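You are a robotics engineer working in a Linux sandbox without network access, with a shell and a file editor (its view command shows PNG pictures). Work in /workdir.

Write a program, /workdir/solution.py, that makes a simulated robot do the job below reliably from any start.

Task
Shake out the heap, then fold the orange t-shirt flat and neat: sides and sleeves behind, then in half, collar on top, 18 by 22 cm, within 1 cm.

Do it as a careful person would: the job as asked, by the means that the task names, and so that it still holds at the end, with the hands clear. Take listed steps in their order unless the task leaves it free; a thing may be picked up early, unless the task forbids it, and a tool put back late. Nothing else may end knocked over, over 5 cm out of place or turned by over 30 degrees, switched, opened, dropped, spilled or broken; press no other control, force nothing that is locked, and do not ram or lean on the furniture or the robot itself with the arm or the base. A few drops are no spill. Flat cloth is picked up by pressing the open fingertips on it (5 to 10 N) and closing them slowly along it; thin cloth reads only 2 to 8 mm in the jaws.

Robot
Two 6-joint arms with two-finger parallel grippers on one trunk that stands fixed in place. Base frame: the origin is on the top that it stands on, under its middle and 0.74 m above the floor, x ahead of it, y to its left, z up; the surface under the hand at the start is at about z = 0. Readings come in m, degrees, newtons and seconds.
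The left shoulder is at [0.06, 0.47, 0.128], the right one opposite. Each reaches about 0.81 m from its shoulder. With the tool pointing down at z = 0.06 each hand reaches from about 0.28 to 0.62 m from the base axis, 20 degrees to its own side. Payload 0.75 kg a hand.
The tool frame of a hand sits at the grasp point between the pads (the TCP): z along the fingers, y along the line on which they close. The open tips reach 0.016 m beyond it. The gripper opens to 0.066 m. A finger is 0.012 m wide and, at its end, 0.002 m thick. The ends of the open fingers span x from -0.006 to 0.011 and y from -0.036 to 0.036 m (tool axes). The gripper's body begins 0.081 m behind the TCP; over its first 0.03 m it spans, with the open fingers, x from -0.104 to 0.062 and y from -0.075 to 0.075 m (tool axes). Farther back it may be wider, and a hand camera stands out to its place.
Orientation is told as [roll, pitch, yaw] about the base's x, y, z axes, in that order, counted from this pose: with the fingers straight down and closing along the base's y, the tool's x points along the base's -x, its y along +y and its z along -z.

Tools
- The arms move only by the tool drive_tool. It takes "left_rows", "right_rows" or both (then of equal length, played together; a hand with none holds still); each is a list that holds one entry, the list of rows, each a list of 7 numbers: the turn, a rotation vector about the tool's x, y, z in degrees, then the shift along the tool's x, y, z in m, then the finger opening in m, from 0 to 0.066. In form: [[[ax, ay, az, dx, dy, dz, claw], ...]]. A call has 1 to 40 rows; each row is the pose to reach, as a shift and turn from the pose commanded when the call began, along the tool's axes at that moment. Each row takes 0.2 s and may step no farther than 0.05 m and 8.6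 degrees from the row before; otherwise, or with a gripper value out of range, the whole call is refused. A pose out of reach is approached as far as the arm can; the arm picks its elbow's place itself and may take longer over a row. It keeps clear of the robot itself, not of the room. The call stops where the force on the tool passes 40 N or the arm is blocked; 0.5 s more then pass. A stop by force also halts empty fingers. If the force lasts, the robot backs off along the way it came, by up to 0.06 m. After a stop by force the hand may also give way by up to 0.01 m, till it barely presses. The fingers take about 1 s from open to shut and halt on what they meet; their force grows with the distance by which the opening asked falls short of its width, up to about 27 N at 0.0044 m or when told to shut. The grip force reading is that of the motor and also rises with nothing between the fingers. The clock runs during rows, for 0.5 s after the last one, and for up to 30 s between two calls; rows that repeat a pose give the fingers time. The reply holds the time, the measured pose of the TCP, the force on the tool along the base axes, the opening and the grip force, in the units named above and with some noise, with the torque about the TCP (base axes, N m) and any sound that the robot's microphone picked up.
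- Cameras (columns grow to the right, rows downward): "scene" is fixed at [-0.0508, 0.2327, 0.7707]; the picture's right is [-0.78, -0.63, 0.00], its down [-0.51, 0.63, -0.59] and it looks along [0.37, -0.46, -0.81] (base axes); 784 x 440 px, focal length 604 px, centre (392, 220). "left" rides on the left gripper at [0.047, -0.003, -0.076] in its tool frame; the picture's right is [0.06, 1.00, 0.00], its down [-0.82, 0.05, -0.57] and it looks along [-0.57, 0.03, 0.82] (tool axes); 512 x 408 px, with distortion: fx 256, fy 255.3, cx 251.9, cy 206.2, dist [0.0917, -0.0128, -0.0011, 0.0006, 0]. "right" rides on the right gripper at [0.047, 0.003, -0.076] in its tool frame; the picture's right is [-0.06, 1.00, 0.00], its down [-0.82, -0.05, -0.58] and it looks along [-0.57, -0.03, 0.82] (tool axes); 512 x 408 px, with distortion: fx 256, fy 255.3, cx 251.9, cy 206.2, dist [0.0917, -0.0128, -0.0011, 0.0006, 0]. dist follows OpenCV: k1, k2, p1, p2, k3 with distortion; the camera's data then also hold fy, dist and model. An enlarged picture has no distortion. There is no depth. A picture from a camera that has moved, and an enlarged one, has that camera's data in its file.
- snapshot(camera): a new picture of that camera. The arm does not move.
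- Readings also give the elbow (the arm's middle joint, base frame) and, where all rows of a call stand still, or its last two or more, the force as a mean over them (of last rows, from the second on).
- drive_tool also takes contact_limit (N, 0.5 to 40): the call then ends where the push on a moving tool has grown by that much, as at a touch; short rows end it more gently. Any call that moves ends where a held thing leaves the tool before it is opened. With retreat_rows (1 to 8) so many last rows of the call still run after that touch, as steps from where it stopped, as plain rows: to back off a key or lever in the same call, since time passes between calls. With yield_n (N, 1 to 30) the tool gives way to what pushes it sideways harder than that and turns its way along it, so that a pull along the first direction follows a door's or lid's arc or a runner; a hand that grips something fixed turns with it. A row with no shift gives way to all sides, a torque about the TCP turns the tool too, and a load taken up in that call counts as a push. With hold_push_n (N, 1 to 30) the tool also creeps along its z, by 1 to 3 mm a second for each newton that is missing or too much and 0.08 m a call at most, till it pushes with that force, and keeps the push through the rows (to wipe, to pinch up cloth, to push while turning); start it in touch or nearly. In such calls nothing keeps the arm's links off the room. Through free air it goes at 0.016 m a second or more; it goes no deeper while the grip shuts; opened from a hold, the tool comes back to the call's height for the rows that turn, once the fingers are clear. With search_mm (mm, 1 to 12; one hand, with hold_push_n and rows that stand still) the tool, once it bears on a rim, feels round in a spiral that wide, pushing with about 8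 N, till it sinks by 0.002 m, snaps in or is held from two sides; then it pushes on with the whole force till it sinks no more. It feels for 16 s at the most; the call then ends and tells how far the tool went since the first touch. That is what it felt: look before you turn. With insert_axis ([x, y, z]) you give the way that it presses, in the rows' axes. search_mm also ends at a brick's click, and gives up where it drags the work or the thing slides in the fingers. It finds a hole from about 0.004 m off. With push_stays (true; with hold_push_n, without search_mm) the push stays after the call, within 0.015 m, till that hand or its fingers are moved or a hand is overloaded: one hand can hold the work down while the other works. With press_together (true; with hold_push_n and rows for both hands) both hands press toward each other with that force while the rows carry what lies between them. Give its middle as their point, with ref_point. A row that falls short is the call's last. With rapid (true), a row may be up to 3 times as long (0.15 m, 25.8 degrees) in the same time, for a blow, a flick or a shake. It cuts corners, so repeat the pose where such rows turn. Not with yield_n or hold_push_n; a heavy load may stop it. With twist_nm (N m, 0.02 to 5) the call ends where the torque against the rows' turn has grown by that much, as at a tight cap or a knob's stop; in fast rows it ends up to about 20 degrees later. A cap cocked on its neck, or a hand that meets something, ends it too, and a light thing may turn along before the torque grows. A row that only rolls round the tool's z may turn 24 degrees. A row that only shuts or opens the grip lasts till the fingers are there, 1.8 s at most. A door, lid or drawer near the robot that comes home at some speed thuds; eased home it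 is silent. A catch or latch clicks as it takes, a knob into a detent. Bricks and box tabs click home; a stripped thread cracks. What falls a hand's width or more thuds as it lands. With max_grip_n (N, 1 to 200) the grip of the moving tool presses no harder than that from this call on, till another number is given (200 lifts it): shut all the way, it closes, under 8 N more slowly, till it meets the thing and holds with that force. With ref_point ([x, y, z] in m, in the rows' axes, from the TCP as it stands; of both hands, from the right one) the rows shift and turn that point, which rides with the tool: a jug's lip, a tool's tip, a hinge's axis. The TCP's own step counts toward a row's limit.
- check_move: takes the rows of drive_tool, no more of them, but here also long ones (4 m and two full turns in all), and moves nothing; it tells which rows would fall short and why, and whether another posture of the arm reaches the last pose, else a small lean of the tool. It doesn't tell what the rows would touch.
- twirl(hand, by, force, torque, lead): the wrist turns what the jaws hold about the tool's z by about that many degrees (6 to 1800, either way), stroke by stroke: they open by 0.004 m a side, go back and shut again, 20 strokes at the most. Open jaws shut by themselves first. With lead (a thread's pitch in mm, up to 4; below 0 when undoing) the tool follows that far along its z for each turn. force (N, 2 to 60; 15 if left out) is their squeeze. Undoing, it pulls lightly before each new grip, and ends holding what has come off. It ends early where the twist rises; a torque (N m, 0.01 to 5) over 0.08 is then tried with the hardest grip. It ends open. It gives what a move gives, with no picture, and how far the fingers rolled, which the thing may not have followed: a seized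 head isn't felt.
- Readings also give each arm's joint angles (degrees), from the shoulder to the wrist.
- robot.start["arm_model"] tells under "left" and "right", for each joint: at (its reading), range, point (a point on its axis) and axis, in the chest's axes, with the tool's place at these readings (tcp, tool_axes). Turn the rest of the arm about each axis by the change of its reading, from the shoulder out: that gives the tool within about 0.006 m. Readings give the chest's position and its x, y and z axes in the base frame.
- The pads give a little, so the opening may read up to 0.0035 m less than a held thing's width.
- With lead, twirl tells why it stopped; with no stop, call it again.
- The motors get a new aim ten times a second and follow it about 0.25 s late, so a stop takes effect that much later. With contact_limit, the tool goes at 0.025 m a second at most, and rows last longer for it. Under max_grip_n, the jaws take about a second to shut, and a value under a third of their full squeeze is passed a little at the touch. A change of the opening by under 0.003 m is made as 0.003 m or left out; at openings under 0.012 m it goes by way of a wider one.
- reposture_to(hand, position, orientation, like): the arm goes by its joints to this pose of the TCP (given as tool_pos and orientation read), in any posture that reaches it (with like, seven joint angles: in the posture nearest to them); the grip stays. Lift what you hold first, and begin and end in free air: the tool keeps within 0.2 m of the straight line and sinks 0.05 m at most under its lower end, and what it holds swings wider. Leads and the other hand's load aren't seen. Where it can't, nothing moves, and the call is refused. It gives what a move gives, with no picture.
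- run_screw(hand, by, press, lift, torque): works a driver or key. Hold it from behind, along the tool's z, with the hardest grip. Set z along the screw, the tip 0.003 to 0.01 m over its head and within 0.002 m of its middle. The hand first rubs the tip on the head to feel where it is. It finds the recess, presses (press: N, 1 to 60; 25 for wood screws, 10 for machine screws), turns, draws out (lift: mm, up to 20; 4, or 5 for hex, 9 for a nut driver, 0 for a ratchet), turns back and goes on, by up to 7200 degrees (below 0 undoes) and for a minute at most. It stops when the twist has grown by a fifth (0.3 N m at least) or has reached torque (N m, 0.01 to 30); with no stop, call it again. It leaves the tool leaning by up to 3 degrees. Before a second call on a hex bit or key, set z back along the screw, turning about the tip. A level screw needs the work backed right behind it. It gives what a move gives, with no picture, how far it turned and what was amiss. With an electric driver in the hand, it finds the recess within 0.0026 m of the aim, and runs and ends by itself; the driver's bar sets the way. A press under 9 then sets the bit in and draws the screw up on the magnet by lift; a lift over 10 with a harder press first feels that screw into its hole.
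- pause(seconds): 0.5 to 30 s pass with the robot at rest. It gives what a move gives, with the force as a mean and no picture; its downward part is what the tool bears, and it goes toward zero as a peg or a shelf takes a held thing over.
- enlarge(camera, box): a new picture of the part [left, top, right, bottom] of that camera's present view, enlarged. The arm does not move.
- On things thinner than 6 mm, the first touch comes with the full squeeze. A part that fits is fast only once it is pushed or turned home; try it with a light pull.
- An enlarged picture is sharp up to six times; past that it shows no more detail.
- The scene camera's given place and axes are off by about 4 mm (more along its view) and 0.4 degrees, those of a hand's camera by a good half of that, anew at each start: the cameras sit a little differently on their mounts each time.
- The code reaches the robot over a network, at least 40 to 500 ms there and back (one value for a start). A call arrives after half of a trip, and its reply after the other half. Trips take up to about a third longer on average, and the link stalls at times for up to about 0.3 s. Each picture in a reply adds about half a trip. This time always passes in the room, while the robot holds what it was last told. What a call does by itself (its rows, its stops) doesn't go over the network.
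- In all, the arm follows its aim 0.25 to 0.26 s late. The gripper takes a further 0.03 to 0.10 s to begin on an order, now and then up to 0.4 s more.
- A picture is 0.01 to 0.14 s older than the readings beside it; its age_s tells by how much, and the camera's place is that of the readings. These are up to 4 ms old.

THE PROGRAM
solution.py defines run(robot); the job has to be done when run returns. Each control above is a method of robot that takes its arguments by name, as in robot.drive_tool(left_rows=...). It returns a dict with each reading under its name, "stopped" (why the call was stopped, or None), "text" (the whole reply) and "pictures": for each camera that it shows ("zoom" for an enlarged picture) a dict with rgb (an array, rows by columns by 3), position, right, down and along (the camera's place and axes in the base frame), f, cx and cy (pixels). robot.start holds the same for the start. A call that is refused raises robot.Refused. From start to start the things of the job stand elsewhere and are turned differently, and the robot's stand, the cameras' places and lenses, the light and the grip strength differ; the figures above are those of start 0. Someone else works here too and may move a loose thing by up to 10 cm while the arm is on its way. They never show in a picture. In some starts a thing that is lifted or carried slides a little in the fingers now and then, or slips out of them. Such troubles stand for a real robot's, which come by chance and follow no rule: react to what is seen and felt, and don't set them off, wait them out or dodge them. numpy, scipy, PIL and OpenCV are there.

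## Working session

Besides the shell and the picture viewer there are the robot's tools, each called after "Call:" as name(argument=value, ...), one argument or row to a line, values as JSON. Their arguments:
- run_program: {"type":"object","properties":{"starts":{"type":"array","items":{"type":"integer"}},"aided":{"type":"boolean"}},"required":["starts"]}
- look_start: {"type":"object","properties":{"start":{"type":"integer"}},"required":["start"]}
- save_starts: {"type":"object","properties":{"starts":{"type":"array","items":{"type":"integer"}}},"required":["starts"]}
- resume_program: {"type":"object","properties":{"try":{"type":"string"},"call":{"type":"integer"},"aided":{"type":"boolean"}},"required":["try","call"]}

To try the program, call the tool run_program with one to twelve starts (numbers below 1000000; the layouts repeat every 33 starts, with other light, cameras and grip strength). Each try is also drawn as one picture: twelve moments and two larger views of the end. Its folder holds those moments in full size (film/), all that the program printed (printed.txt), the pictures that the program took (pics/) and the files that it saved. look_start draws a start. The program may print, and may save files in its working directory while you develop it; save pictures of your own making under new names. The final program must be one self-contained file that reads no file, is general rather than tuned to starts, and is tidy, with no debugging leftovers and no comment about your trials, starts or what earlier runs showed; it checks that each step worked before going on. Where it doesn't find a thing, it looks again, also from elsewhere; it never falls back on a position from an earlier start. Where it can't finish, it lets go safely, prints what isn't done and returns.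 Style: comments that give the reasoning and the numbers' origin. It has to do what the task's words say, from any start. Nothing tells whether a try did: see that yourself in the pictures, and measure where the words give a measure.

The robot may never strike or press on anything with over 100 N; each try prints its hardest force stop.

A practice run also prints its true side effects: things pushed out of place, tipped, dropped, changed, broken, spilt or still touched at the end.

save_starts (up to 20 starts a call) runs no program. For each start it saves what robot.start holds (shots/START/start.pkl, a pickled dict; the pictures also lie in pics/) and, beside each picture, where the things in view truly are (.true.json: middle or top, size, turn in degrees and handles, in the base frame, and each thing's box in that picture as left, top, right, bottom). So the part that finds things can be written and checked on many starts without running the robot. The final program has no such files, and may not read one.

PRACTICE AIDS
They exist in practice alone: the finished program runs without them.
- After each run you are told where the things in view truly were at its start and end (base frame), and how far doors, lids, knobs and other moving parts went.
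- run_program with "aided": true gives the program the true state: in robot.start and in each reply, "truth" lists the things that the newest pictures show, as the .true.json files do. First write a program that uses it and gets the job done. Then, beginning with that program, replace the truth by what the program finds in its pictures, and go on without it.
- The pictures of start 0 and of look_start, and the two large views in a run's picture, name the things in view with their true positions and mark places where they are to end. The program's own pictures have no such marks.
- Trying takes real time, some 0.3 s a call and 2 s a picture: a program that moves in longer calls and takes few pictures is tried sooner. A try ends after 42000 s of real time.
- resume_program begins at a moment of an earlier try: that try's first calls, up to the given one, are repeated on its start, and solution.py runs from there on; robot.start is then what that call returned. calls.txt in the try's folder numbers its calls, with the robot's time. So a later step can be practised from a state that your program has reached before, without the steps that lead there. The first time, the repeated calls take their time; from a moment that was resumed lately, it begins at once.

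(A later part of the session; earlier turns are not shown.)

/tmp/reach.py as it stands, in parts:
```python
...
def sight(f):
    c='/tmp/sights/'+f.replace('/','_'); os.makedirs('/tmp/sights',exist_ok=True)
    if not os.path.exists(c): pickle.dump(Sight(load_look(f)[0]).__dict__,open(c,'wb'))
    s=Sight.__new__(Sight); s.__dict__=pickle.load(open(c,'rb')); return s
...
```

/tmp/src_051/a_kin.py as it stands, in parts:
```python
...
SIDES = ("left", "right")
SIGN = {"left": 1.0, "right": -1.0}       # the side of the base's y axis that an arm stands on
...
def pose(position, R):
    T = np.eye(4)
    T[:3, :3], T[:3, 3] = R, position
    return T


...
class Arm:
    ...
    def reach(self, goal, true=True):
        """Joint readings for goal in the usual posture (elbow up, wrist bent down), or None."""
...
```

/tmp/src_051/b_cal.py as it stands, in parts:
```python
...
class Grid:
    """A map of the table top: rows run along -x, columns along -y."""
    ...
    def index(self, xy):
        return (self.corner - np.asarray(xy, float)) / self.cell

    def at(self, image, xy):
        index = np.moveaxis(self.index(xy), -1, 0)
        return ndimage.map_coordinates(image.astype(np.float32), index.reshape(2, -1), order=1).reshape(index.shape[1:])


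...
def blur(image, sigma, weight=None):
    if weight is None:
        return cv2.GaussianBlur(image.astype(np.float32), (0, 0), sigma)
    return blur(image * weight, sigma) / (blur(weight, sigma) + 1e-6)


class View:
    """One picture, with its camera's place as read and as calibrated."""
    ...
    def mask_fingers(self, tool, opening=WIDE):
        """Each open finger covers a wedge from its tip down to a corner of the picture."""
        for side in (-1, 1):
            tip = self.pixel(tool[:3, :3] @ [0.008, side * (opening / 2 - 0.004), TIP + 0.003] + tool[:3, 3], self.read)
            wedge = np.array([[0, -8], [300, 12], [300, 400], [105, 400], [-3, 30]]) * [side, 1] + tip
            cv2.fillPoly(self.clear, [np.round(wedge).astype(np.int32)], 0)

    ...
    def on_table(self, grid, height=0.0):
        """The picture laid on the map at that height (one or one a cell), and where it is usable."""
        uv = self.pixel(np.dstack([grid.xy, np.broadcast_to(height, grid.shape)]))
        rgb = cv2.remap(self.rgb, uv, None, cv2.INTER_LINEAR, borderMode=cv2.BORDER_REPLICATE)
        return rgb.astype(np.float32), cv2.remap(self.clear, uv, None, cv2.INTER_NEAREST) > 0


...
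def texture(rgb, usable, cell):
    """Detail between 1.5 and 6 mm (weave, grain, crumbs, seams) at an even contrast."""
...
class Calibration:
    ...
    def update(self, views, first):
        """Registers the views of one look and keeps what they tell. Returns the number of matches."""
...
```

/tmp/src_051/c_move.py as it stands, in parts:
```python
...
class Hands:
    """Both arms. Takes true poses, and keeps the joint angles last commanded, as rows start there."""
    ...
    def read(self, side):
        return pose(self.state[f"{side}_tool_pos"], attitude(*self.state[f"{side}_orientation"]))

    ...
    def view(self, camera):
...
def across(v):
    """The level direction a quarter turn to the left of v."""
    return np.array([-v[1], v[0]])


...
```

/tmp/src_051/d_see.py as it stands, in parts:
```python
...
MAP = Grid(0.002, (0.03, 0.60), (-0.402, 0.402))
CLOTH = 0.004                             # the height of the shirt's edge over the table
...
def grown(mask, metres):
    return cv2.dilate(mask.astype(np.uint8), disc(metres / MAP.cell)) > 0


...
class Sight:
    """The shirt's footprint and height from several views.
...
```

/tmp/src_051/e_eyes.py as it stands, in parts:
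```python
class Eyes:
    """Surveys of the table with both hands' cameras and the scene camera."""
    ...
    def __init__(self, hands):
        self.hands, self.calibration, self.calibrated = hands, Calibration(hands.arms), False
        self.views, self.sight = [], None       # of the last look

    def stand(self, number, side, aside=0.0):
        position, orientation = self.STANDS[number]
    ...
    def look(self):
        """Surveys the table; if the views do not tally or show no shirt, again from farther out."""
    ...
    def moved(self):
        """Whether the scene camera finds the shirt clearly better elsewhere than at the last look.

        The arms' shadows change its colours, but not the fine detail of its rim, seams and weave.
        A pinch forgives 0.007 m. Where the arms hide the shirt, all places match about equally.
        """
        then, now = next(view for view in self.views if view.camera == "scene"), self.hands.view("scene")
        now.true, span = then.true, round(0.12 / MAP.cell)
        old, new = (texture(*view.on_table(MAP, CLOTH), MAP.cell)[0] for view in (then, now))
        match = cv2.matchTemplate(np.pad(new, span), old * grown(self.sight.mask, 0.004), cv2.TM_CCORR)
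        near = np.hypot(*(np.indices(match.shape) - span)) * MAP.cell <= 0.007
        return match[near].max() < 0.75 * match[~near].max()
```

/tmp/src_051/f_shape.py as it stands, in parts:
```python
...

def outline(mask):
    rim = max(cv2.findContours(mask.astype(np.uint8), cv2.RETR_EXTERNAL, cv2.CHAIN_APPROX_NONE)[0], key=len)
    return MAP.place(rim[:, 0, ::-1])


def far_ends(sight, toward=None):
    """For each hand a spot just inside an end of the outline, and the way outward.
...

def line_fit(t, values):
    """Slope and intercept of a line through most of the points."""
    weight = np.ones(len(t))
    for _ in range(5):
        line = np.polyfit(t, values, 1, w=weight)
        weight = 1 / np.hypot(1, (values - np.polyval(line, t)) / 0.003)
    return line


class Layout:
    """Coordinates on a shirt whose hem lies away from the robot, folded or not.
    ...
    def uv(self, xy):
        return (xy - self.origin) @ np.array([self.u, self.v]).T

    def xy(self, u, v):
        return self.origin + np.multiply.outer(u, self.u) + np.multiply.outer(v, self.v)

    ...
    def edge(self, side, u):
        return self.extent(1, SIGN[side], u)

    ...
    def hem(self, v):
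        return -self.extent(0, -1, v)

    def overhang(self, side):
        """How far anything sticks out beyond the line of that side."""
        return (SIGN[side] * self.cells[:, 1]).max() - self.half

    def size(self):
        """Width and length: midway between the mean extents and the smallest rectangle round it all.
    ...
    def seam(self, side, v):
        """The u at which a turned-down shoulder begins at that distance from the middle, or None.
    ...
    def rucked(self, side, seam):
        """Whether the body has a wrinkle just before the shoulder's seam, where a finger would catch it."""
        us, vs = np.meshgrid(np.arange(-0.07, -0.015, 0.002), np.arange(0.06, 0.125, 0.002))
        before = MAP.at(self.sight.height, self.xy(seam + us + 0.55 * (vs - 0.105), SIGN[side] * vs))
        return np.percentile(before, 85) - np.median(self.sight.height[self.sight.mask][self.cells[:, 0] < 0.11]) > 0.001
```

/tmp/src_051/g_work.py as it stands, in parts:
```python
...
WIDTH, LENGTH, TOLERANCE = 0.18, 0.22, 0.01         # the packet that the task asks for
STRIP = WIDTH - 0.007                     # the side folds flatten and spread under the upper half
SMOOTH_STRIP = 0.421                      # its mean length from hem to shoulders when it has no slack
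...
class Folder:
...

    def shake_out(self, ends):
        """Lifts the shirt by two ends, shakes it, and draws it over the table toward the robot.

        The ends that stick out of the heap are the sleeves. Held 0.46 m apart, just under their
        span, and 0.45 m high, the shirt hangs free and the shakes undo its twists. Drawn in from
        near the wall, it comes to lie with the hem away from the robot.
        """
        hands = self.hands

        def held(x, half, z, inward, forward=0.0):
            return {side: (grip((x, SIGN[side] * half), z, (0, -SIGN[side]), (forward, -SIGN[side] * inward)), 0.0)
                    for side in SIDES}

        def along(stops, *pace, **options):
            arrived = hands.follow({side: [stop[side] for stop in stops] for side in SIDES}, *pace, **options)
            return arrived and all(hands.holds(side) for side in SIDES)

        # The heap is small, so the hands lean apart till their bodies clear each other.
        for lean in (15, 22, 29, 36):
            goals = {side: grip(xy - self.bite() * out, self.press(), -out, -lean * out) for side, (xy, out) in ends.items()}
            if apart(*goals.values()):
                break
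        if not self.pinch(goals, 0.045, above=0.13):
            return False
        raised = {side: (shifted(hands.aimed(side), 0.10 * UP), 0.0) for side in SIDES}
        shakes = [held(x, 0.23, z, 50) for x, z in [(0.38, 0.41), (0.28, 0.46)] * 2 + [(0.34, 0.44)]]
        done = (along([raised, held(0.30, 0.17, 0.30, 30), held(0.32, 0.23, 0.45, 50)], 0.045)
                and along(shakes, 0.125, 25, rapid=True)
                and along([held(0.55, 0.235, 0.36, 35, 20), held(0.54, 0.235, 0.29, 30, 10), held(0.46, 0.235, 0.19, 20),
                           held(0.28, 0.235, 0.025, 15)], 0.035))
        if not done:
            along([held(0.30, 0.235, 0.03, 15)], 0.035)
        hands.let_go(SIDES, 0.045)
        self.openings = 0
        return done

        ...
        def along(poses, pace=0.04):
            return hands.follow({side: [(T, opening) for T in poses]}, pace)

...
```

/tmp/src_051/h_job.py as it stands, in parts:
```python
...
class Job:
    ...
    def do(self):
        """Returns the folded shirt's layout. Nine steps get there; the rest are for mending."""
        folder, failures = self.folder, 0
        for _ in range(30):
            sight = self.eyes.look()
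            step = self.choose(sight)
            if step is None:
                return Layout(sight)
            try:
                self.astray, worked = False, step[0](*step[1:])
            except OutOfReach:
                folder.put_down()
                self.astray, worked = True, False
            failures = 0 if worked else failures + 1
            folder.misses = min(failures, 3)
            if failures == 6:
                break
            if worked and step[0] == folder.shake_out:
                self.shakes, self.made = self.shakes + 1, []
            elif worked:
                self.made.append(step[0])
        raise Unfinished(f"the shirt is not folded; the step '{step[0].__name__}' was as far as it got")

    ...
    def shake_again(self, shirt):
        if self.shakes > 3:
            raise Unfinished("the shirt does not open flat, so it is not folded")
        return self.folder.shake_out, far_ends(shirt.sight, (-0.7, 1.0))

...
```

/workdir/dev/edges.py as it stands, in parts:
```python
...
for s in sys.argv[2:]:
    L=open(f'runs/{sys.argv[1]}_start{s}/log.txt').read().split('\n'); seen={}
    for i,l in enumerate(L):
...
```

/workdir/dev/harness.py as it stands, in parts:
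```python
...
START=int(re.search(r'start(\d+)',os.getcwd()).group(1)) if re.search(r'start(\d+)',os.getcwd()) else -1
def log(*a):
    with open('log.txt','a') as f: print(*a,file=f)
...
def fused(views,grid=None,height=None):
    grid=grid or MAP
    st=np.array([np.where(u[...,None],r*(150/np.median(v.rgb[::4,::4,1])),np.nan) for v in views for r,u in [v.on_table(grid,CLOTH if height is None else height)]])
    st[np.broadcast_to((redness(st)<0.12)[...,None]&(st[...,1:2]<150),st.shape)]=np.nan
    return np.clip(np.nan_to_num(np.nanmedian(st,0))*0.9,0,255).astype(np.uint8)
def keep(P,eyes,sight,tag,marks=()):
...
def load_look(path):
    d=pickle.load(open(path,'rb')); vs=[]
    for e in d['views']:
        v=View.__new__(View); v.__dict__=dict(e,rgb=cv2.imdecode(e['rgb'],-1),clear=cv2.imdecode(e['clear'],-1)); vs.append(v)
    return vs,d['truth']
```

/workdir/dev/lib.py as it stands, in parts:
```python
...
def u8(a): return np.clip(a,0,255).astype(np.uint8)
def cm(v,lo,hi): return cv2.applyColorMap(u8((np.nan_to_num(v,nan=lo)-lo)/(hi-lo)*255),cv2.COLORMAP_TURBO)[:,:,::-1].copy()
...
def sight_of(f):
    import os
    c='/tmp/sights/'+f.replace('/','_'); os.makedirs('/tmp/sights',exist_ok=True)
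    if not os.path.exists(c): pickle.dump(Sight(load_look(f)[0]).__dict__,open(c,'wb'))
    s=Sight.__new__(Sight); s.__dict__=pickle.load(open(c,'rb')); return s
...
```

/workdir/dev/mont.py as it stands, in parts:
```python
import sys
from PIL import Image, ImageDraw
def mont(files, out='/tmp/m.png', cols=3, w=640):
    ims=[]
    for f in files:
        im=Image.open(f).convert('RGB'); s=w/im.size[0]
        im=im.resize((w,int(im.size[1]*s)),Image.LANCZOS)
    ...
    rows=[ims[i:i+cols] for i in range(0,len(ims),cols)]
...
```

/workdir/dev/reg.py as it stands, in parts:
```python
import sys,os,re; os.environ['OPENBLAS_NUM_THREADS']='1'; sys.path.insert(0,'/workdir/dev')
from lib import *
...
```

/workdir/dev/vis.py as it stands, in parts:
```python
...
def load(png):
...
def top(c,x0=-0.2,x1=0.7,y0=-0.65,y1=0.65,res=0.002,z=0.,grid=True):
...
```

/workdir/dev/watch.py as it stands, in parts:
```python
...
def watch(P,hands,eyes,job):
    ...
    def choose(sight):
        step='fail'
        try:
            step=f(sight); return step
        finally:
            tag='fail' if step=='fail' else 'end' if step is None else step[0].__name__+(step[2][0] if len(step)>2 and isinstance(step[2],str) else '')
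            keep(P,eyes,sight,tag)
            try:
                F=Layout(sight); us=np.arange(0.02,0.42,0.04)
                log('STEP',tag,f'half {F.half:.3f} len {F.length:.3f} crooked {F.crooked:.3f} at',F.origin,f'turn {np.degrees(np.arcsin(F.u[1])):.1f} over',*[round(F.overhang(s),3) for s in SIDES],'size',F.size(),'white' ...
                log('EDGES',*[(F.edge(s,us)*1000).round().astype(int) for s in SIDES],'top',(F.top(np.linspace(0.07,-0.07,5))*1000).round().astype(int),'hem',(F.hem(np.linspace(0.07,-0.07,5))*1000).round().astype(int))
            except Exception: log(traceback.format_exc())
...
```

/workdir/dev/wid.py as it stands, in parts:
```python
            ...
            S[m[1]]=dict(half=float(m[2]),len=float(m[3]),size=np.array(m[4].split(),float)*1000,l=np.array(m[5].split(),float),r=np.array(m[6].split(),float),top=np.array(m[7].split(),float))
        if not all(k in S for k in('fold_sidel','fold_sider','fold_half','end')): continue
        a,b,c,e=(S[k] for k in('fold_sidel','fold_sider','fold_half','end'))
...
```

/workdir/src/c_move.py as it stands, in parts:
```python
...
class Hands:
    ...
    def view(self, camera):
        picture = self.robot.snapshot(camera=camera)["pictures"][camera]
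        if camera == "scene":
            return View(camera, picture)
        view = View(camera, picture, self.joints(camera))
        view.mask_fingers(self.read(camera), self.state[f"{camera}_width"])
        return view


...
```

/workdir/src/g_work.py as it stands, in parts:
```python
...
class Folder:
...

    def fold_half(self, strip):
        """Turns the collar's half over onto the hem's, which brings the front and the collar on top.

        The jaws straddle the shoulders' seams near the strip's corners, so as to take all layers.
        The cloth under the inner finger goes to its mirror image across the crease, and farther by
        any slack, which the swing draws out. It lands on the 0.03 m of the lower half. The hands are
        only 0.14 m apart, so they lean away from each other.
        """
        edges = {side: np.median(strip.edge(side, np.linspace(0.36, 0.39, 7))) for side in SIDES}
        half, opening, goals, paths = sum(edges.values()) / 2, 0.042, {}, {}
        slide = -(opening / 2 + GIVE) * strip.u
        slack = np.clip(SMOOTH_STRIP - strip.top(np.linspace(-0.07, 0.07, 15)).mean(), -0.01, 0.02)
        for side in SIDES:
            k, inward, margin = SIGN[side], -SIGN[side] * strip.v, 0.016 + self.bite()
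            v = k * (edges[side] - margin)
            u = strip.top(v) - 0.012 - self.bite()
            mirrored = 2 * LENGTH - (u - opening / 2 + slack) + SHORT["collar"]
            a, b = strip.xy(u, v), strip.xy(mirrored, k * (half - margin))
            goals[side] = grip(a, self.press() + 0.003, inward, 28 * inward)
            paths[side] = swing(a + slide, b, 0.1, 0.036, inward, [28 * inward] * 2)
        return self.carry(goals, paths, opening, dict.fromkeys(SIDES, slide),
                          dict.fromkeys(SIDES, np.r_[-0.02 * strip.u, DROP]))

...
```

```bash
cd /workdir; cat runs/051_start110/pics/004_left.json | head -c 1200; echo; cat dev/vis.py; cat dev/dry.py
```

```text
{"position": [0.1868, 0.331, 0.431], "right": [0.9183, 0.3961, 0.0004], "down": [0.3492, -0.8099, 0.4712], "along": [0.1869, -0.4326, -0.882], "f": 256.0, "cx": 251.9, "cy": 206.2, "fy": 255.3, "dist": [0.0917, -0.0128, -0.0011, 0.0006, 0], "model": "radial", "age_s": 0.041}
import numpy as np, cv2, json, pickle
def load(png):
    c=json.load(open(png.replace('.png','.json')))
    c={k:(np.array(v) if isinstance(v,list) else v) for k,v in c.items()}
    c['rgb']=cv2.imread(png)[:,:,::-1].copy()
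    return c
def project(c,P):
    d=np.asarray(P,float)-c['position']
    z=d@c['along']; zz=np.where(z>1e-3,z,np.nan)
    x=d@c['right']/zz; y=d@c['down']/zz
    if c.get('dist') is not None:
        k1,k2,p1,p2,k3=c['dist']; r2=x*x+y*y; r2=np.where(r2<2.5,r2,np.nan); g=1+r2*(k1+r2*(k2+r2*k3))
        x,y=x*g+2*p1*x*y+p2*(r2+2*x*x), y*g+p1*(r2+2*y*y)+2*p2*x*y
    return np.stack([c['cx']+c['f']*x, c['cy']+c.get('fy',c['f'])*y],-1)
def top(c,x0=-0.2,x1=0.7,y0=-0.65,y1=0.65,res=0.002,z=0.,grid=True):
    xs=np.arange(x1,x0,-res); ys=np.arange(y1,y0,-res)
    X,Y=np.meshgrid(xs,ys,indexing='ij')
    uv=np.nan_to_num(project(c,np.stack([X,Y,np.full_like(X,z)],-1)),nan=-100).astype(np.float32)
    im=cv2.remap(c['rgb'],uv[...,0]-0.5,uv[...,1]-0.5,cv2.INTER_LINEAR)
    if grid:
        for x in np.arange(np.ceil(x0*10)/10,x1,0.1):
            r=int(round((x1-x)/res)); im[r:r+1,::4]=(0,255,255); cv2.putText(im,f'{x:.1f}',(0,r),0,0.35,(0,255,255))
        for y in np.arange(np.ceil(y0*10)/10,y1,0.1):
            r=int(round((y1-y)/res)); im[::4,r:r+1]=(0,255,255); cv2.putText(im,f'{y:.1f}',(r,10),0,0.35,(0,255,255))
    return im
def grid(ims,cols,out='/tmp/m.png'):
    h=max(i.shape[0] for i in ims); w=max(i.shape[1] for i in ims)
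    rows=(len(ims)+cols-1)//cols
    m=np.zeros((rows*h,cols*w,3),np.uint8)
    for k,i in enumerate(ims):
        if i.ndim==2: i=np.dstack([i]*3)
        m[k//cols*h:k//cols*h+i.shape[0],k%cols*w:k%cols*w+i.shape[1]]=i
    cv2.imwrite(out,m[:,:,::-1])
# dry run of an experiment: a fake robot that checks row limits; looks come from saved files
import sys,os; sys.path.insert(0,'/workdir/dev')
from lib import *
os.chdir('/workdir'); exec(open('dev/watch.py').read()); exec(open(sys.argv[1]).read()); files=[os.path.abspath(f) for f in sys.argv[2:]]; os.chdir('/tmp')
st=pickle.load(open('/workdir/runs/012_start5/state/33.pkl','rb'))
class Fake:
    start=st['start']; Refused=RuntimeError; rows=0
    def reply(s):
        r=dict(st['state'],stopped=None,text='')
        for side in SIDES:
            q=s.hands.aim[side]; r[side+'_joint angles']=np.insert(np.degrees(q),2,0); r[side+"_width"]=max(s.hands.opening[side],0.003); r[side+"_finger_force"]=20
        return r
    def reposture_to(s,**k): return s.reply()
    def drive_tool(s,**k):
        lim=3 if k.get('rapid') else 1
        for n,v in k.items():
            if n.endswith('_rows'):
                Ts=[np.eye(4)]+[pose(r[3:6],rotation(np.radians(r[:3]))) for r in v[0]]; g=np.array([gap(a,b) for a,b in zip(Ts,Ts[1:])]).max(0)
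                assert g[0]<0.05*lim and g[1]<8.6*lim and len(v[0])<=40,(g,len(v[0]))
        s.rows+=len(v[0]) if n.endswith('_rows') else 0
        return s.reply()
def get(f):
    if f.endswith(".sight"): s=Sight.__new__(Sight); s.__dict__=pickle.load(open(f,"rb")); return s
    return Sight(load_look(f)[0])
Eyes.stillness=lambda s,*a:3.0
sights={f:get(f) for f in set(files)}
for START in (0,3,5):
    fk=Fake(); it=iter(files)
    def setup(robot,resume=None):
        hands=Hands(fk); fk.hands=hands; eyes=Eyes(hands)
        def look():
            for k in range(4): eyes.go(k)
            return sights[next(it)]
        eyes.look=look; eyes.moved=lambda:0.0; return fk,hands,eyes
    keep=lambda *a:None; log=lambda *a:print(*a) if START==0 and a[0]=="STEP" else None
    t0=time.time()
    try: run(fk); print(START,'ok',fk.rows,round(time.time()-t0,1))
    except Exception: print(START,traceback.format_exc()[-700:])
```

```bash
cd /workdir; cat > dev/rebuild.py <<'E'
# rebuild.py run start... : looks from the pictures of a run without the harness
import sys,os; sys.path.insert(0,'/workdir/dev'); os.environ['OPENBLAS_NUM_THREADS']='1'
from lib import *
import vis
for s in sys.argv[2:]:
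    os.chdir('/workdir'); st=pickle.load(open(f'shots/{s}/start.pkl','rb')); os.chdir(f'runs/{sys.argv[1]}_start{s}'); START=int(s)
    class R: start=st
    hands=Hands(R); eyes=Eyes(hands); cal=eyes.calibration
    def campose(p): u,_,vt=np.linalg.svd(np.array([p[k] for k in("right","down","along")]).T); return pose(p['position'],u@vt)
    mount={h:np.linalg.inv(campose(st['pictures'][h]))@hands.read(h) for h in SIDES}
    fs=sorted(glob.glob('pics/*.png'),key=lambda f:int(f[5:].split('_')[0])); names=[f.split('_')[1][:-4] for f in fs]
    pat=['left','right','scene']+['left','right']*3; first=True
    if os.path.exists('log.txt'): os.remove('log.txt')
    for i in range(len(fs)):
        if names[i:i+9]!=pat: continue
        vs=[]
        for f,c in zip(fs[i:i+9],pat):
            p=vis.load(f)
            if c=='scene': vs.append(View(c,p)); continue
            T=campose(p)@mount[c]; v=View(c,p,hands.arms[c].reach(T,False)); v.mask_fingers(T); vs.append(v)
        cal.update(vs,first); first=False; eyes.views=vs; S=Sight(vs)
        class P: n=int(fs[i+8][5:].split('_')[0]); truth=None
        F=Layout(S); tag='x'
        if P.n>30 and F.length<0.27 and F.half<0.11: tag='end'
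        elif F.length>0.37 and F.half<0.105: tag='fold_half'
        elif F.length>0.37 and F.half<0.14: tag='fold_sider'
        keep(P,eyes,S,tag); us=np.arange(0.02,0.42,0.04)
        log('STEP',tag,f'half {F.half:.3f} len {F.length:.3f} crooked {F.crooked:.3f} at',F.origin,f'turn {np.degrees(np.arcsin(F.u[1])):.1f} over',*[round(F.overhang(s),3) for s in SIDES],'size',F.size(),'white',int(S.white.sum()),'seams',[F.seam(s,0.105) for s in SIDES] if 0.2<F.length<0.335 and F.half>0.13 else '',P.n)
        log('EDGES',*[(F.edge(s,us)*1000).round().astype(int) for s in SIDES],'top',(F.top(np.linspace(0.07,-0.07,5))*1000).round().astype(int),'hem',(F.hem(np.linspace(0.07,-0.07,5))*1000).round().astype(int))
E
(python3 dev/rebuild.py 051 110 &  python3 dev/rebuild.py 051 113 111; wait); grep STEP runs/051_start110/log.txt | sed 's/np.float64//g' | cut -c1-190;  grep STEP runs/051_start113/log.txt | tail -3 | cut -c1-160; python3 dev/mont.py 5 320 runs/051_start110/look*.png
```

```text
STEP x half 0.076 len 0.235 crooked 0.032 at [ 0.371 -0.092] turn 42.5 over 0.009 0.003 size [0.152 0.21 ] white 0 seams  16
STEP x half 0.159 len 0.302 crooked 0.008 at [ 0.543 -0.024] turn 4.3 over 0.072 0.089 size [0.408 0.291] white 225 seams [(0.1908000000000001), (0.15830000000000008)] 47
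STEP x half 0.128 len 0.359 crooked 0.042 at [ 0.425 -0.079] turn 20.9 over 0.085 0.115 size [0.353 0.348] white 0 seams  79
STEP x half 0.128 len 0.356 crooked 0.067 at [ 0.422 -0.08 ] turn 21.5 over 0.085 0.117 size [0.354 0.347] white 0 seams  105
STEP x half 0.156 len 0.324 crooked 0.006 at [0.567 0.004] turn -1.2 over 0.096 0.087 size [0.414 0.32 ] white 0 seams [(0.22530000000000017), (0.22770000000000015)] 137
STEP x half 0.155 len 0.322 crooked 0.004 at [ 0.566 -0.005] turn 0.3 over 0.098 0.09 size [0.413 0.321] white 44 seams [(0.19350000000000012), (0.22570000000000015)] 165
STEP x half 0.156 len 0.316 crooked 0.004 at [ 0.55  -0.003] turn -0.2 over 0.096 0.086 size [0.414 0.314] white 0 seams [(0.22670000000000015), (0.22370000000000015)] 190
STEP x half 0.156 len 0.312 crooked 0.004 at [ 0.55  -0.004] turn -0.0 over 0.087 0.09 size [0.412 0.308] white 0 seams [(0.19370000000000012), (0.21400000000000013)] 214
STEP x half 0.157 len 0.305 crooked 0.003 at [ 0.55  -0.004] turn 0.6 over 0.084 0.092 size [0.412 0.301] white 26 seams [(0.18570000000000011), (0.1895000000000001)] 238
STEP x half 0.157 len 0.318 crooked 0.003 at [ 0.563 -0.004] turn -1.7 over 0.094 0.09 size [0.412 0.316] white 0 seams [None, (0.22830000000000014)] 268
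STEP x half 0.157 len 0.323 crooked 0.007 at [0.575 0.004] turn -3.4 over 0.096 0.082 size [0.41  0.319] white 0 seams [None, (0.23570000000000016)] 295
STEP x half 0.156 len 0.319 crooked 0.008 at [0.571 0.003] turn -2.7 over 0.093 0.085 size [0.408 0.315] white 0 seams [None, (0.22980000000000017)] 322
STEP x half 0.157 len 0.316 crooked 0.011 at [0.569 0.004] turn -3.4 over 0.097 0.082 size [0.41  0.313] white 0 seams [None, (0.23150000000000015)] 349
STEP x half 0.156 len 0.314 crooked 0.014 at [0.567 0.005] turn -3.1 over 0.096 0.085 size [0.409 0.312] white 0 seams [None, (0.22950000000000015)] 375
STEP x half 0.156 len 0.306 crooked 0.015 at [0.559 0.002] turn -1.9 over 0.092 0.087 size [0.408 0.306] white 0 seams [None, (0.22170000000000015)] 401
STEP x half 0.159 len 0.316 crooked 0.004 at [ 0.581 -0.003] turn -0.5 over 0.096 0.087 size [0.416 0.315] white 0 seams [(0.20900000000000013), (0.19850000000000012)] 426
STEP x half 0.160 len 0.313 crooked 0.004 at [ 0.567 -0.005] turn 0.1 over 0.094 0.084 size [0.414 0.313] white 48 seams [(0.21370000000000014), None] 449
STEP x half 0.157 len 0.319 crooked 0.004 at [ 0.573 -0.001] turn 0.1 over 0.095 0.09 size [0.414 0.315] white 27 seams [(0.21750000000000014), None] 475
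STEP x half 0.159 len 0.309 crooked 0.004 at [0.566 0.002] turn -0.9 over 0.093 0.085 size [0.413 0.311] white 17 seams [(0.20670000000000013), None] 501
STEP x half 0.159 len 0.310 crooked 0.004 at [0.567 0.001] turn -0.5 over 0.094 0.088 size [0.416 0.311] white 24 seams [(0.20870000000000014), None] 527
STEP x half 0.160 len 0.310 crooked 0.004 at [ 0.566 -0.002] turn -0.1 over 0.095 0.086 size [0.416 0.311] white 0 seams [(0.20870000000000014), None] 553
STEP x half 0.159 len 0.313 crooked 0.004 at [ 0.569 -0.002] turn 0.1 over 0.093 0.083 size [0.413 0.313] white 0 seams [(0.21070000000000014), None] 579
STEP end half 0.092 len 0.222 crooked 0.004 at [ 0.539 -0.008] turn -3.6 over 0.003 0.004 size [0.187 0.222] white 1355 seams  307
STEP end half 0.092 len 0.223 crooked 0.005 at [ 0.538 -0.007] turn -4.1 over 0.002 0.003 size [0.186 0.223] white 1359 seams  324
STEP end half 0.092 len 0.224 crooked 0.004 at [ 0.539 -0.008] turn -3.6 over 0.002 0.005 size [0.187 0.222] white 1344 seams  341
```

View /tmp/m.png

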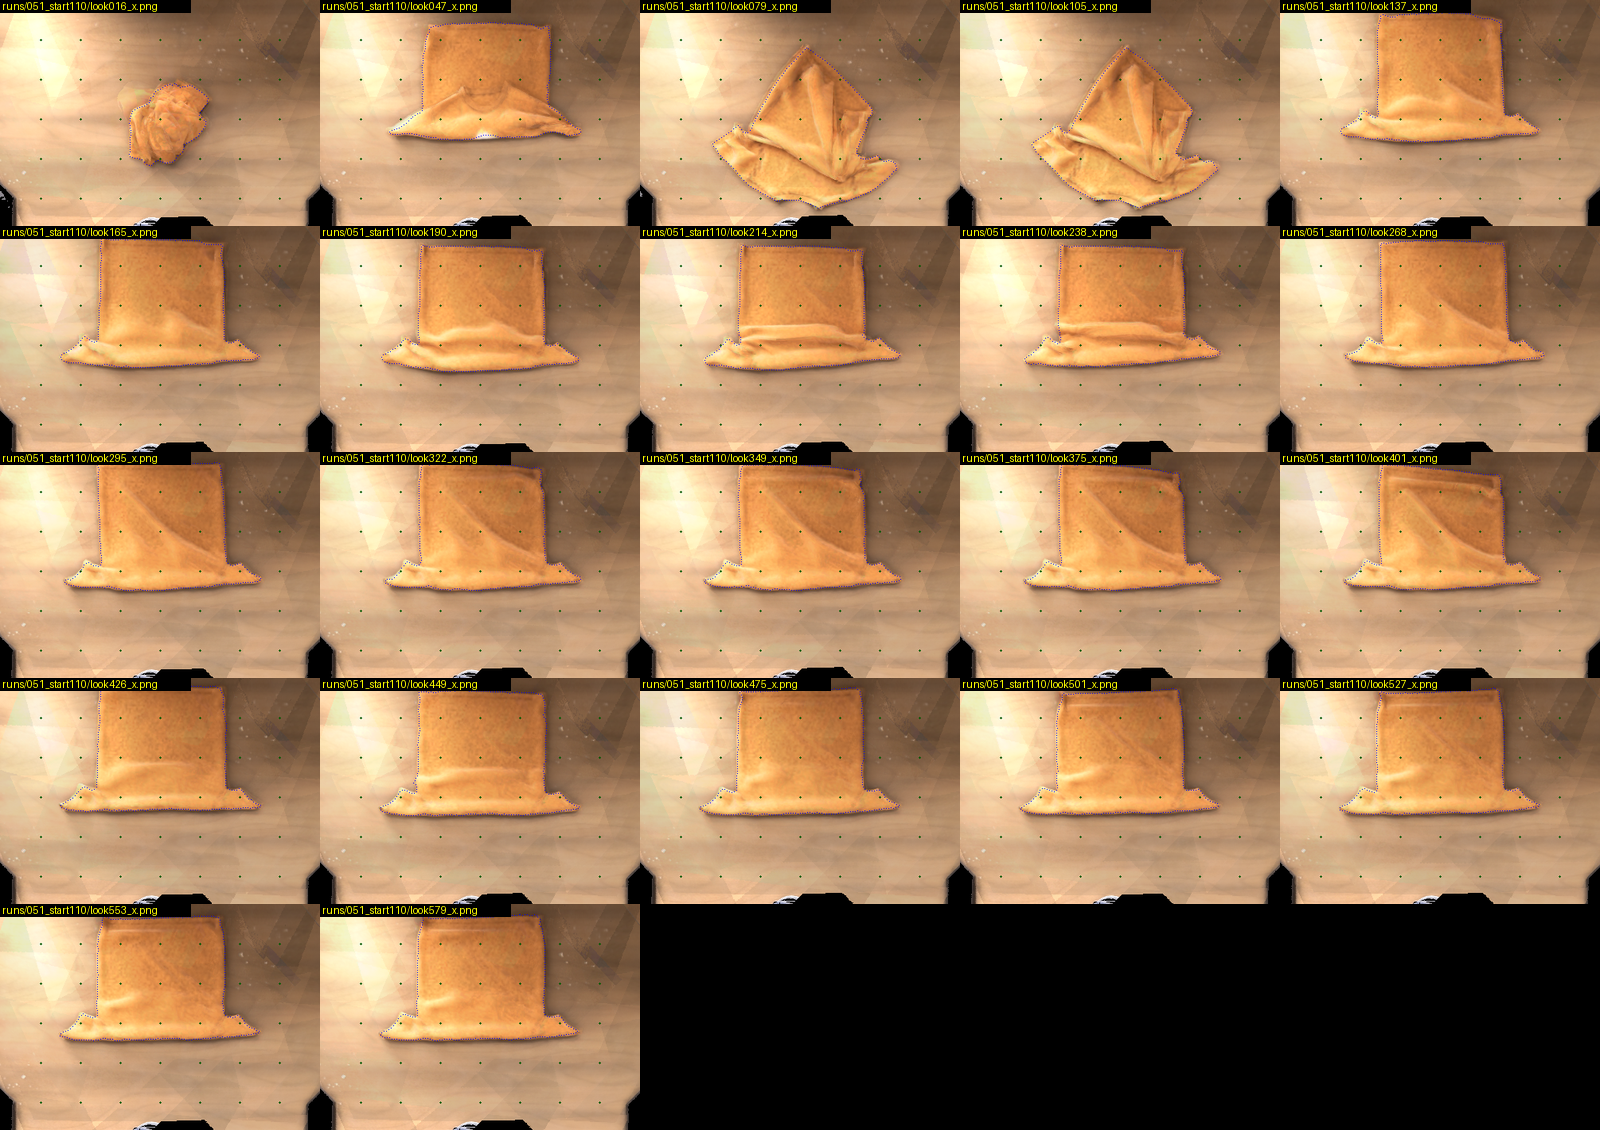

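```bash
cd /workdir; cat > dev/seamview.py <<'E'
import sys; sys.path.insert(0,'/workdir/dev')
from lib import *
ims=[]
for f in sys.argv[2:]:
    vs,t=load_look(f); S=sight_of(f); L=Layout(S); s=0.001
    U,Vv=np.meshgrid(np.arange(0.08,0.33,s),np.arange(0.21,-0.21,-s),indexing='ij'); xy=L.xy(U,Vv)
    g=Grid(0.001,(0.15,0.55),(-0.3,0.3)); rgb,_=vs[2+3].on_table(g,0.008); im=fused(vs,g,0.008); Y=im[...,1].astype(np.float32); im=u8(im*0.9+(1.5*(Y-blur(Y,12)))[...,None]); ix=g.index(xy).astype(np.float32); im=cv2.remap(im,ix[...,1],ix[...,0],1)
    h=cm(MAP.at(S.height,xy),0,0.03); px=lambda uv:np.c_[(0.21-uv[:,1])/s,(uv[:,0]-0.08)/s].round().astype(np.int32)
    txt=''
    for side in SIDES:
        u=L.seam(side,0.105)
        if u is None: continue
        txt+=f' {u:.3f} {"R" if L.rucked(side,u) else ""}'
        for du in (-0.001,0.045):
            for I in (im,h): cv2.polylines(I,[px(np.array([[u+du,SIGN[side]*0.099],[u+du,SIGN[side]*0.111]]))],False,(255,255,255) if I is h else (0,0,255),2)
    cv2.putText(h,f[5:18]+txt,(3,12),0,0.45,(255,255,255)); ims+=[im,h]
tile(ims,int(sys.argv[1]))
E
python3 dev/seamview.py 4 runs/051_start110/look047_x.pkl runs/046_start82/look0*open_collar.pkl runs/051_start110/look137_x.pkl runs/050_start96/look0*open_collar.pkl; grep -A1 STEP runs/051_start111/log.txt | tail -14 | cut -c1-200; head -100 runs/051_start110/calls.txt | awk '{printf "%s:%s ",$1,substr($4,1,2)}'
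```

```text
STEP x half 0.156 len 0.426 crooked 0.008 at [ 0.524 -0.006] turn 1.9 over 0.075 0.09 size [0.418 0.421] white 0 seams  180
EDGES [152 156 157 158 154 155 190 221 223 166] [156 157 156 155 157 158 215 245 232 161] top [413 426 414 415 426] hem [ 1  2  1 -2 -7]
--
STEP fold_sider half 0.121 len 0.429 crooked 0.003 at [ 0.527 -0.035] turn -0.1 over 0.007 0.085 size [0.299 0.421] white 0 seams  213
EDGES [124 122 120 120 118 118 116 118 119 115] [123 123 121 119 119 119 169 195 196 128] top [419 413 421 419 401] hem [ 0  2  2  0 -2]
--
STEP fold_half half 0.091 len 0.434 crooked 0.002 at [ 0.531 -0.004] turn -2.3 over 0.018 0.001 size [0.183 0.428] white 0 seams  242
EDGES [92 89 91 91 90 92 91 93 96 94] [90 90 90 91 89 88 84 82 81 79] top [419 418 417 435 400] hem [-1  1  2  1  1]
--
STEP end half 0.094 len 0.213 crooked 0.002 at [ 0.529 -0.003] turn -2.9 over 0.001 0.001 size [0.189 0.211] white 1295 seams  270
EDGES [92 94 92 94 94  0  0  0  0  0] [91 95 93 95 91  0  0  0  0  0] top [203 202 208 208 214] hem [-3 -3  1 -1  0]
--
STEP end half 0.094 len 0.215 crooked 0.003 at [ 0.531 -0.003] turn -2.7 over 0.001 0.005 size [0.19  0.212] white 1238 seams  298
EDGES [93 95 93 95 93  0  0  0  0  0] [90 94 92 95 91  0  0  0  0  0] top [208 212 212 211 215] hem [-1 -1  0  0  2]
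1:re 2:re 3:dr 4:sn 5:sn 6:sn 7:dr 8:sn 9:sn 10:dr 11:sn 12:sn 13:dr 14:sn 15:sn 16:dr 17:dr 18:dr 19:dr 20:dr 21:sn 22:dr 23:dr 24:dr 25:dr 26:dr 27:dr 28:dr 29:sn 30:sn 31:sn 32:dr 33:sn 34:sn 35:dr 36:sn 37:sn 38:dr 39:sn 40:sn 41:dr 42:dr 43:dr 44:dr 45:dr 46:dr 47:sn 48:dr 49:dr 50:dr 51:dr 52:dr 53:dr 54:dr 55:dr 56:sn 57:sn 58:sn 59:dr 60:sn 61:sn 62:dr 63:sn 64:sn 65:dr 66:sn 67:sn 68:dr 69:dr 70:dr 71:dr 72:dr 73:dr 74:dr 75:dr 76:re 77:re 78:sn 79:sn 80:sn 81:dr 82:sn 83:sn 84:dr 85:sn 86:sn 87:dr 88:sn 89:sn 90:dr 91:dr 92:dr 93:dr 94:dr 95:sn 96:dr 97:dr 98:dr 99:dr 100:dr 
```

View /tmp/m.png

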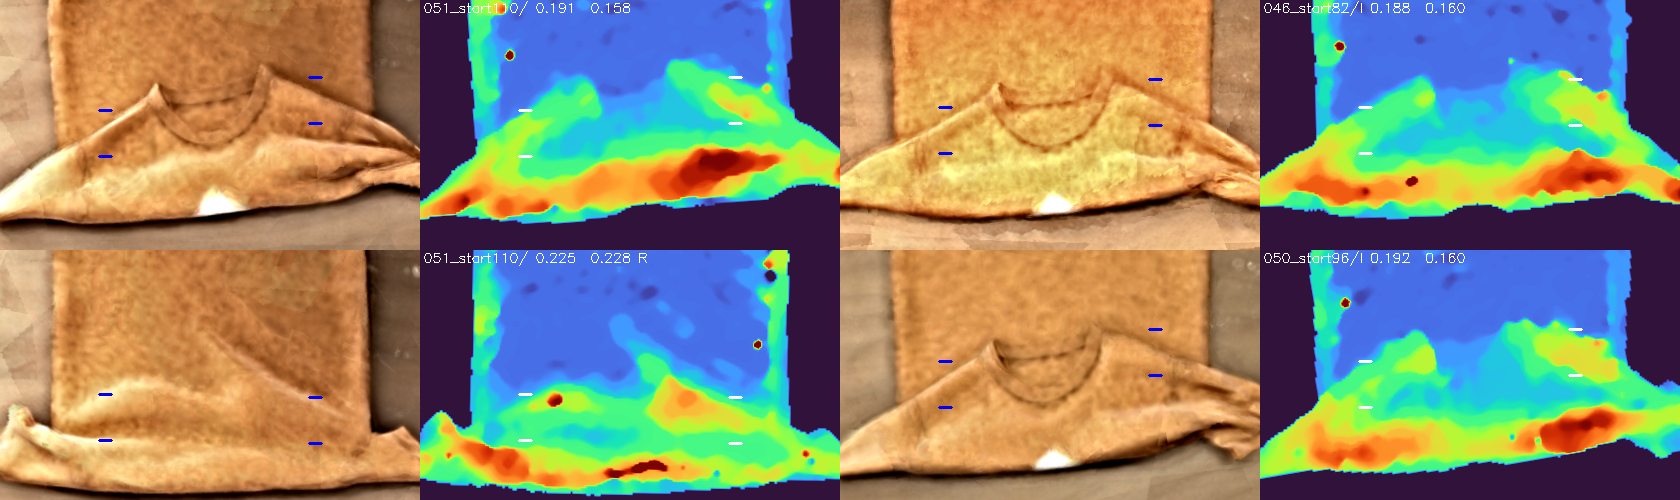

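```bash
cd /workdir; python3 - <<'E'
def sub(path,old,new,count=1):
    s=open(path).read(); assert s.count(old)==count,(path,old,s.count(old)); open(path,'w').write(s.replace(old,new))
sub('src/f_shape.py','''def line_fit(t, values):''','''def near_ends(sight):
    """The ends by which to lift a spread shirt, with its collar's end toward the robot, and whether they are shoulders.

    Shoulders that are turned out stand some 0.08 m before the line between the cuffs. Were the
    cuffs taken then, the shoulders would fall under the body, where no finger gets at them.
    """
    cuffs = far_ends(sight, (-0.7, 1.0))
    middle, left = (cuffs["left"][0] + cuffs["right"][0]) / 2, cuffs["left"][1]
    cells, shoulders = MAP.xy[sight.mask] - middle, {}
    for side in SIDES:
        out = SIGN[side] * left
        ahead = np.max(cells[np.abs(cells @ out - SHOULDER) < 0.003] @ across(left), initial=0.0)
        if ahead < 0.05:
            return cuffs, False
        shoulders[side] = middle + SHOULDER * out + (ahead - 0.012) * across(left), out
    return shoulders, True


def line_fit(t, values):''')
sub('src/f_shape.py','''def outline(mask):''','''SHOULDER = 0.13                           # this far from the middle a shoulder is taken, short of the sleeve


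def outline(mask):''')
g='src/g_work.py'
sub(g,'def shake_out(self, ends):','def shake_out(self, ends, by_shoulders=False):')
sub(g,'''        near the wall, it comes to lie with the hem away from the robot.
        """
        hands = self.hands
''','''        near the wall, it comes to lie with the hem away from the robot. It hangs 0.32 m below
        the cuffs and 0.39 m below the shoulders, so these are laid down nearer.
        """
        hands = self.hands
        span, hang, last = (SHOULDER + 0.003, 0.39, 0.16) if by_shoulders else (0.235, 0.32, 0.28)
''')
sub(g,'''        shakes = [held(x, 0.23, z, 50) for x, z in [(0.38, 0.41), (0.28, 0.46)] * 2 + [(0.34, 0.44)]]
        done = (along([raised, held(0.30, 0.17, 0.30, 30), held(0.32, 0.23, 0.45, 50)], 0.045)
                and along(shakes, 0.125, 25, rapid=True)
                and along([held(0.55, 0.235, 0.36, 35, 20), held(0.54, 0.235, 0.29, 30, 10), held(0.46, 0.235, 0.19, 20),
                           held(0.28, 0.235, 0.025, 15)], 0.035))
        if not done:
            along([held(0.30, 0.235, 0.03, 15)], 0.035)
''','''        lift = [raised, held(0.30, min(span, 0.17), 0.30, 30), held(0.32, span - 0.005, 0.45, 50)]
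        shakes = [held(x, span - 0.005, z, 50) for x, z in [(0.38, 0.41), (0.28, 0.46)] * 2 + [(0.34, 0.44)]]
        lay = [held(0.55, span, hang + 0.04, 35, 20), held(0.54, span, hang - 0.03, 30, 10),
               held(0.46, span, hang - 0.13, 20), held(last, span, 0.025, 15)]
        done = along(lift, 0.045) and along(shakes, 0.125, 25, rapid=True) and along(lay, 0.035)
        if not done:
            along([held(0.30, span, 0.03, 15)], 0.035)
''')
sub(g,'STRIP = WIDTH - 0.007                     #','STRIP = WIDTH - 0.0085                    #')
j='src/h_job.py'
sub(j,'return self.folder.shake_out, far_ends(shirt.sight, (-0.7, 1.0))','return self.folder.shake_out, *near_ends(shirt.sight)')
sub(j,'''f"the shirt is not folded; the step '{step[0].__name__}' was as far as it got"''','''f"the step '{step[0].__name__}' and what follows it"''')
e='src/e_eyes.py'
sub(e,'''        A pinch forgives 0.007 m. Where the arms hide the shirt, all places match about equally.
        """
        then, now = next(view for view in self.views if view.camera == "scene"), self.hands.view("scene")
        now.true, span = then.true, round(0.12 / MAP.cell)
        old, new = (texture(*view.on_table(MAP, CLOTH), MAP.cell)[0] for view in (then, now))
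        match = cv2.matchTemplate(np.pad(new, span), old * grown(self.sight.mask, 0.004), cv2.TM_CCORR)
        near = np.hypot(*(np.indices(match.shape) - span)) * MAP.cell <= 0.007
        return match[near].max() < 0.75 * match[~near].max()
''','''        A pinch forgives 0.007 m. Where the arms hide the shirt, all places match about equally.
        Under 50 cm2 of cloth may match anywhere by chance. An alarm brings a new look; should the
        next picture raise it once more, the hands' cameras are believed, which see far more.
        """
        then, now = next(view for view in self.views if view.camera == "scene"), self.hands.view("scene")
        now.true, span = then.true, round(0.12 / MAP.cell)
        (old, seen), (new, _) = (texture(*view.on_table(MAP, CLOTH), MAP.cell) for view in (then, now))
        match = cv2.matchTemplate(np.pad(new, span), old * grown(self.sight.mask, 0.004), cv2.TM_CCORR)
        near = np.hypot(*(np.indices(match.shape) - span)) * MAP.cell <= 0.007
        self.alarm = (not self.alarm and seen[self.sight.mask].sum() * MAP.cell ** 2 > 0.005
                      and match[near].max() < 0.75 * match[~near].max())
        return self.alarm
''')
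sub(e,'''        self.views, self.sight = [], None       # of the last look
''','''        self.views, self.sight = [], None       # of the last look
        self.alarm = False                      # what moved() last said
''')
E
cat > /tmp/chk.py <<'E'
import sys; sys.path.insert(0,'/workdir/dev')
from lib import *
for f in sorted(glob.glob('runs/051_start110/look0[47]*.pkl')+glob.glob('runs/051_start110/look137*.pkl')+glob.glob('runs/046_start82/look[01][0-5]*.pkl')+glob.glob('runs/046_start82/look0[6-9]*.pkl')+glob.glob('runs/050_start9[456]/look*collar.pkl')):
    S=sight_of(f); e,b=near_ends(S); L=Layout(S); print(f[5:],b,e['left'][0],e['right'][0],round(L.half,3),round(L.length,3),round(L.crooked,3))
f=sorted(glob.glob('runs/051_start113/look*end.pkl'))[0]; vs,_=load_look(f); print('seen',texture(*vs[2].on_table(MAP,CLOTH),MAP.cell)[1][sight_of(f).mask].sum()*0.04)
E
python3 /tmp/chk.py; python3 dev/dry.py dev/x15.py runs/051_start110/look0*.pkl $(ls runs/050_start96/look*.pkl | tail -n +3) | cut -c1-100| tail -20
```

```text
046_start82/look015_shake_out.pkl False [0.192 0.136] [ 0.245 -0.024] 0.073 0.234 0.033
046_start82/look040_open_collar.pkl False [0.273 0.201] [ 0.269 -0.236] 0.156 0.298 0.005
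046_start82/look067_stretch.pkl True [0.156 0.123] [ 0.138 -0.137] 0.151 0.306 0.086
046_start82/look093_stretch.pkl True [0.222 0.151] [ 0.19  -0.107] 0.142 0.342 0.063
046_start82/look119_stretch.pkl True [0.222 0.153] [ 0.21  -0.106] 0.147 0.368 0.01
046_start82/look145_spread_sleeves.pkl True [0.224 0.148] [ 0.21  -0.112] 0.151 0.401 0.012
050_start94/look046_open_collar.pkl False [0.271 0.203] [ 0.268 -0.233] 0.158 0.302 0.006
050_start95/look040_open_collar.pkl False [0.283 0.232] [ 0.274 -0.214] 0.157 0.305 0.003
050_start96/look040_open_collar.pkl False [0.282 0.236] [ 0.256 -0.209] 0.158 0.307 0.007
051_start110/look047_x.pkl False [0.269 0.212] [ 0.272 -0.234] 0.159 0.302 0.008
051_start110/look079_x.pkl True [0.14 0.12] [ 0.112 -0.138] 0.128 0.359 0.042
051_start110/look137_x.pkl False [0.271 0.232] [ 0.276 -0.228] 0.156 0.324 0.006
seen 3.48
STEP shake_out half 0.076 len 0.235 crooked 0.032 at [ 0.371 -0.092] turn 42.5 over 0.009 0.003 size
STEP open_collar half 0.159 len 0.302 crooked 0.008 at [ 0.543 -0.024] turn 4.3 over 0.072 0.089 siz
STEP shake_out half 0.128 len 0.359 crooked 0.042 at [ 0.425 -0.079] turn 20.9 over 0.085 0.115 size
STEP spread_sleeves half 0.159 len 0.422 crooked 0.006 at [ 0.527 -0.024] turn 11.0 over 0.072 0.086
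STEP pull_shoulders half 0.159 len 0.406 crooked 0.006 at [ 0.514 -0.025] turn 12.1 over 0.082 0.085
STEP pull_hem half 0.159 len 0.419 crooked 0.004 at [0.475 0.008] turn 1.8 over 0.075 0.088 size [0.
STEP fold_sidel half 0.158 len 0.428 crooked 0.007 at [ 0.531 -0.005] turn 0.7 over 0.075 0.087 size
STEP fold_sider half 0.121 len 0.427 crooked 0.002 at [ 0.532 -0.034] turn -2.3 over 0.006 0.077 siz
STEP fold_half half 0.087 len 0.429 crooked 0.002 at [ 0.533 -0.002] turn -1.8 over 0.004 0.001 size
STEP smooth half 0.090 len 0.224 crooked 0.002 at [0.541 0.001] turn -2.8 over 0.003 0.001 size [0.1
STEP end half 0.090 len 0.225 crooked 0.002 at [0.542 0.001] turn -3.0 over 0.004 0.001 size [0.182 
The shirt is folded to 18.2 by 22.6 cm.
0 ok 1171 3.7
The shirt is folded to 18.2 by 22.6 cm.
3 ok 1171 3.6
The shirt is folded to 18.2 by 22.6 cm.
5 ok 1171 3.7
```

```bash
cd /workdir; cat src/*.py > solution.py; python3 -c "import solution"; cp -r src /tmp/src_052; cp solution.py dev/final_052.py
```

```text
(no output)
```

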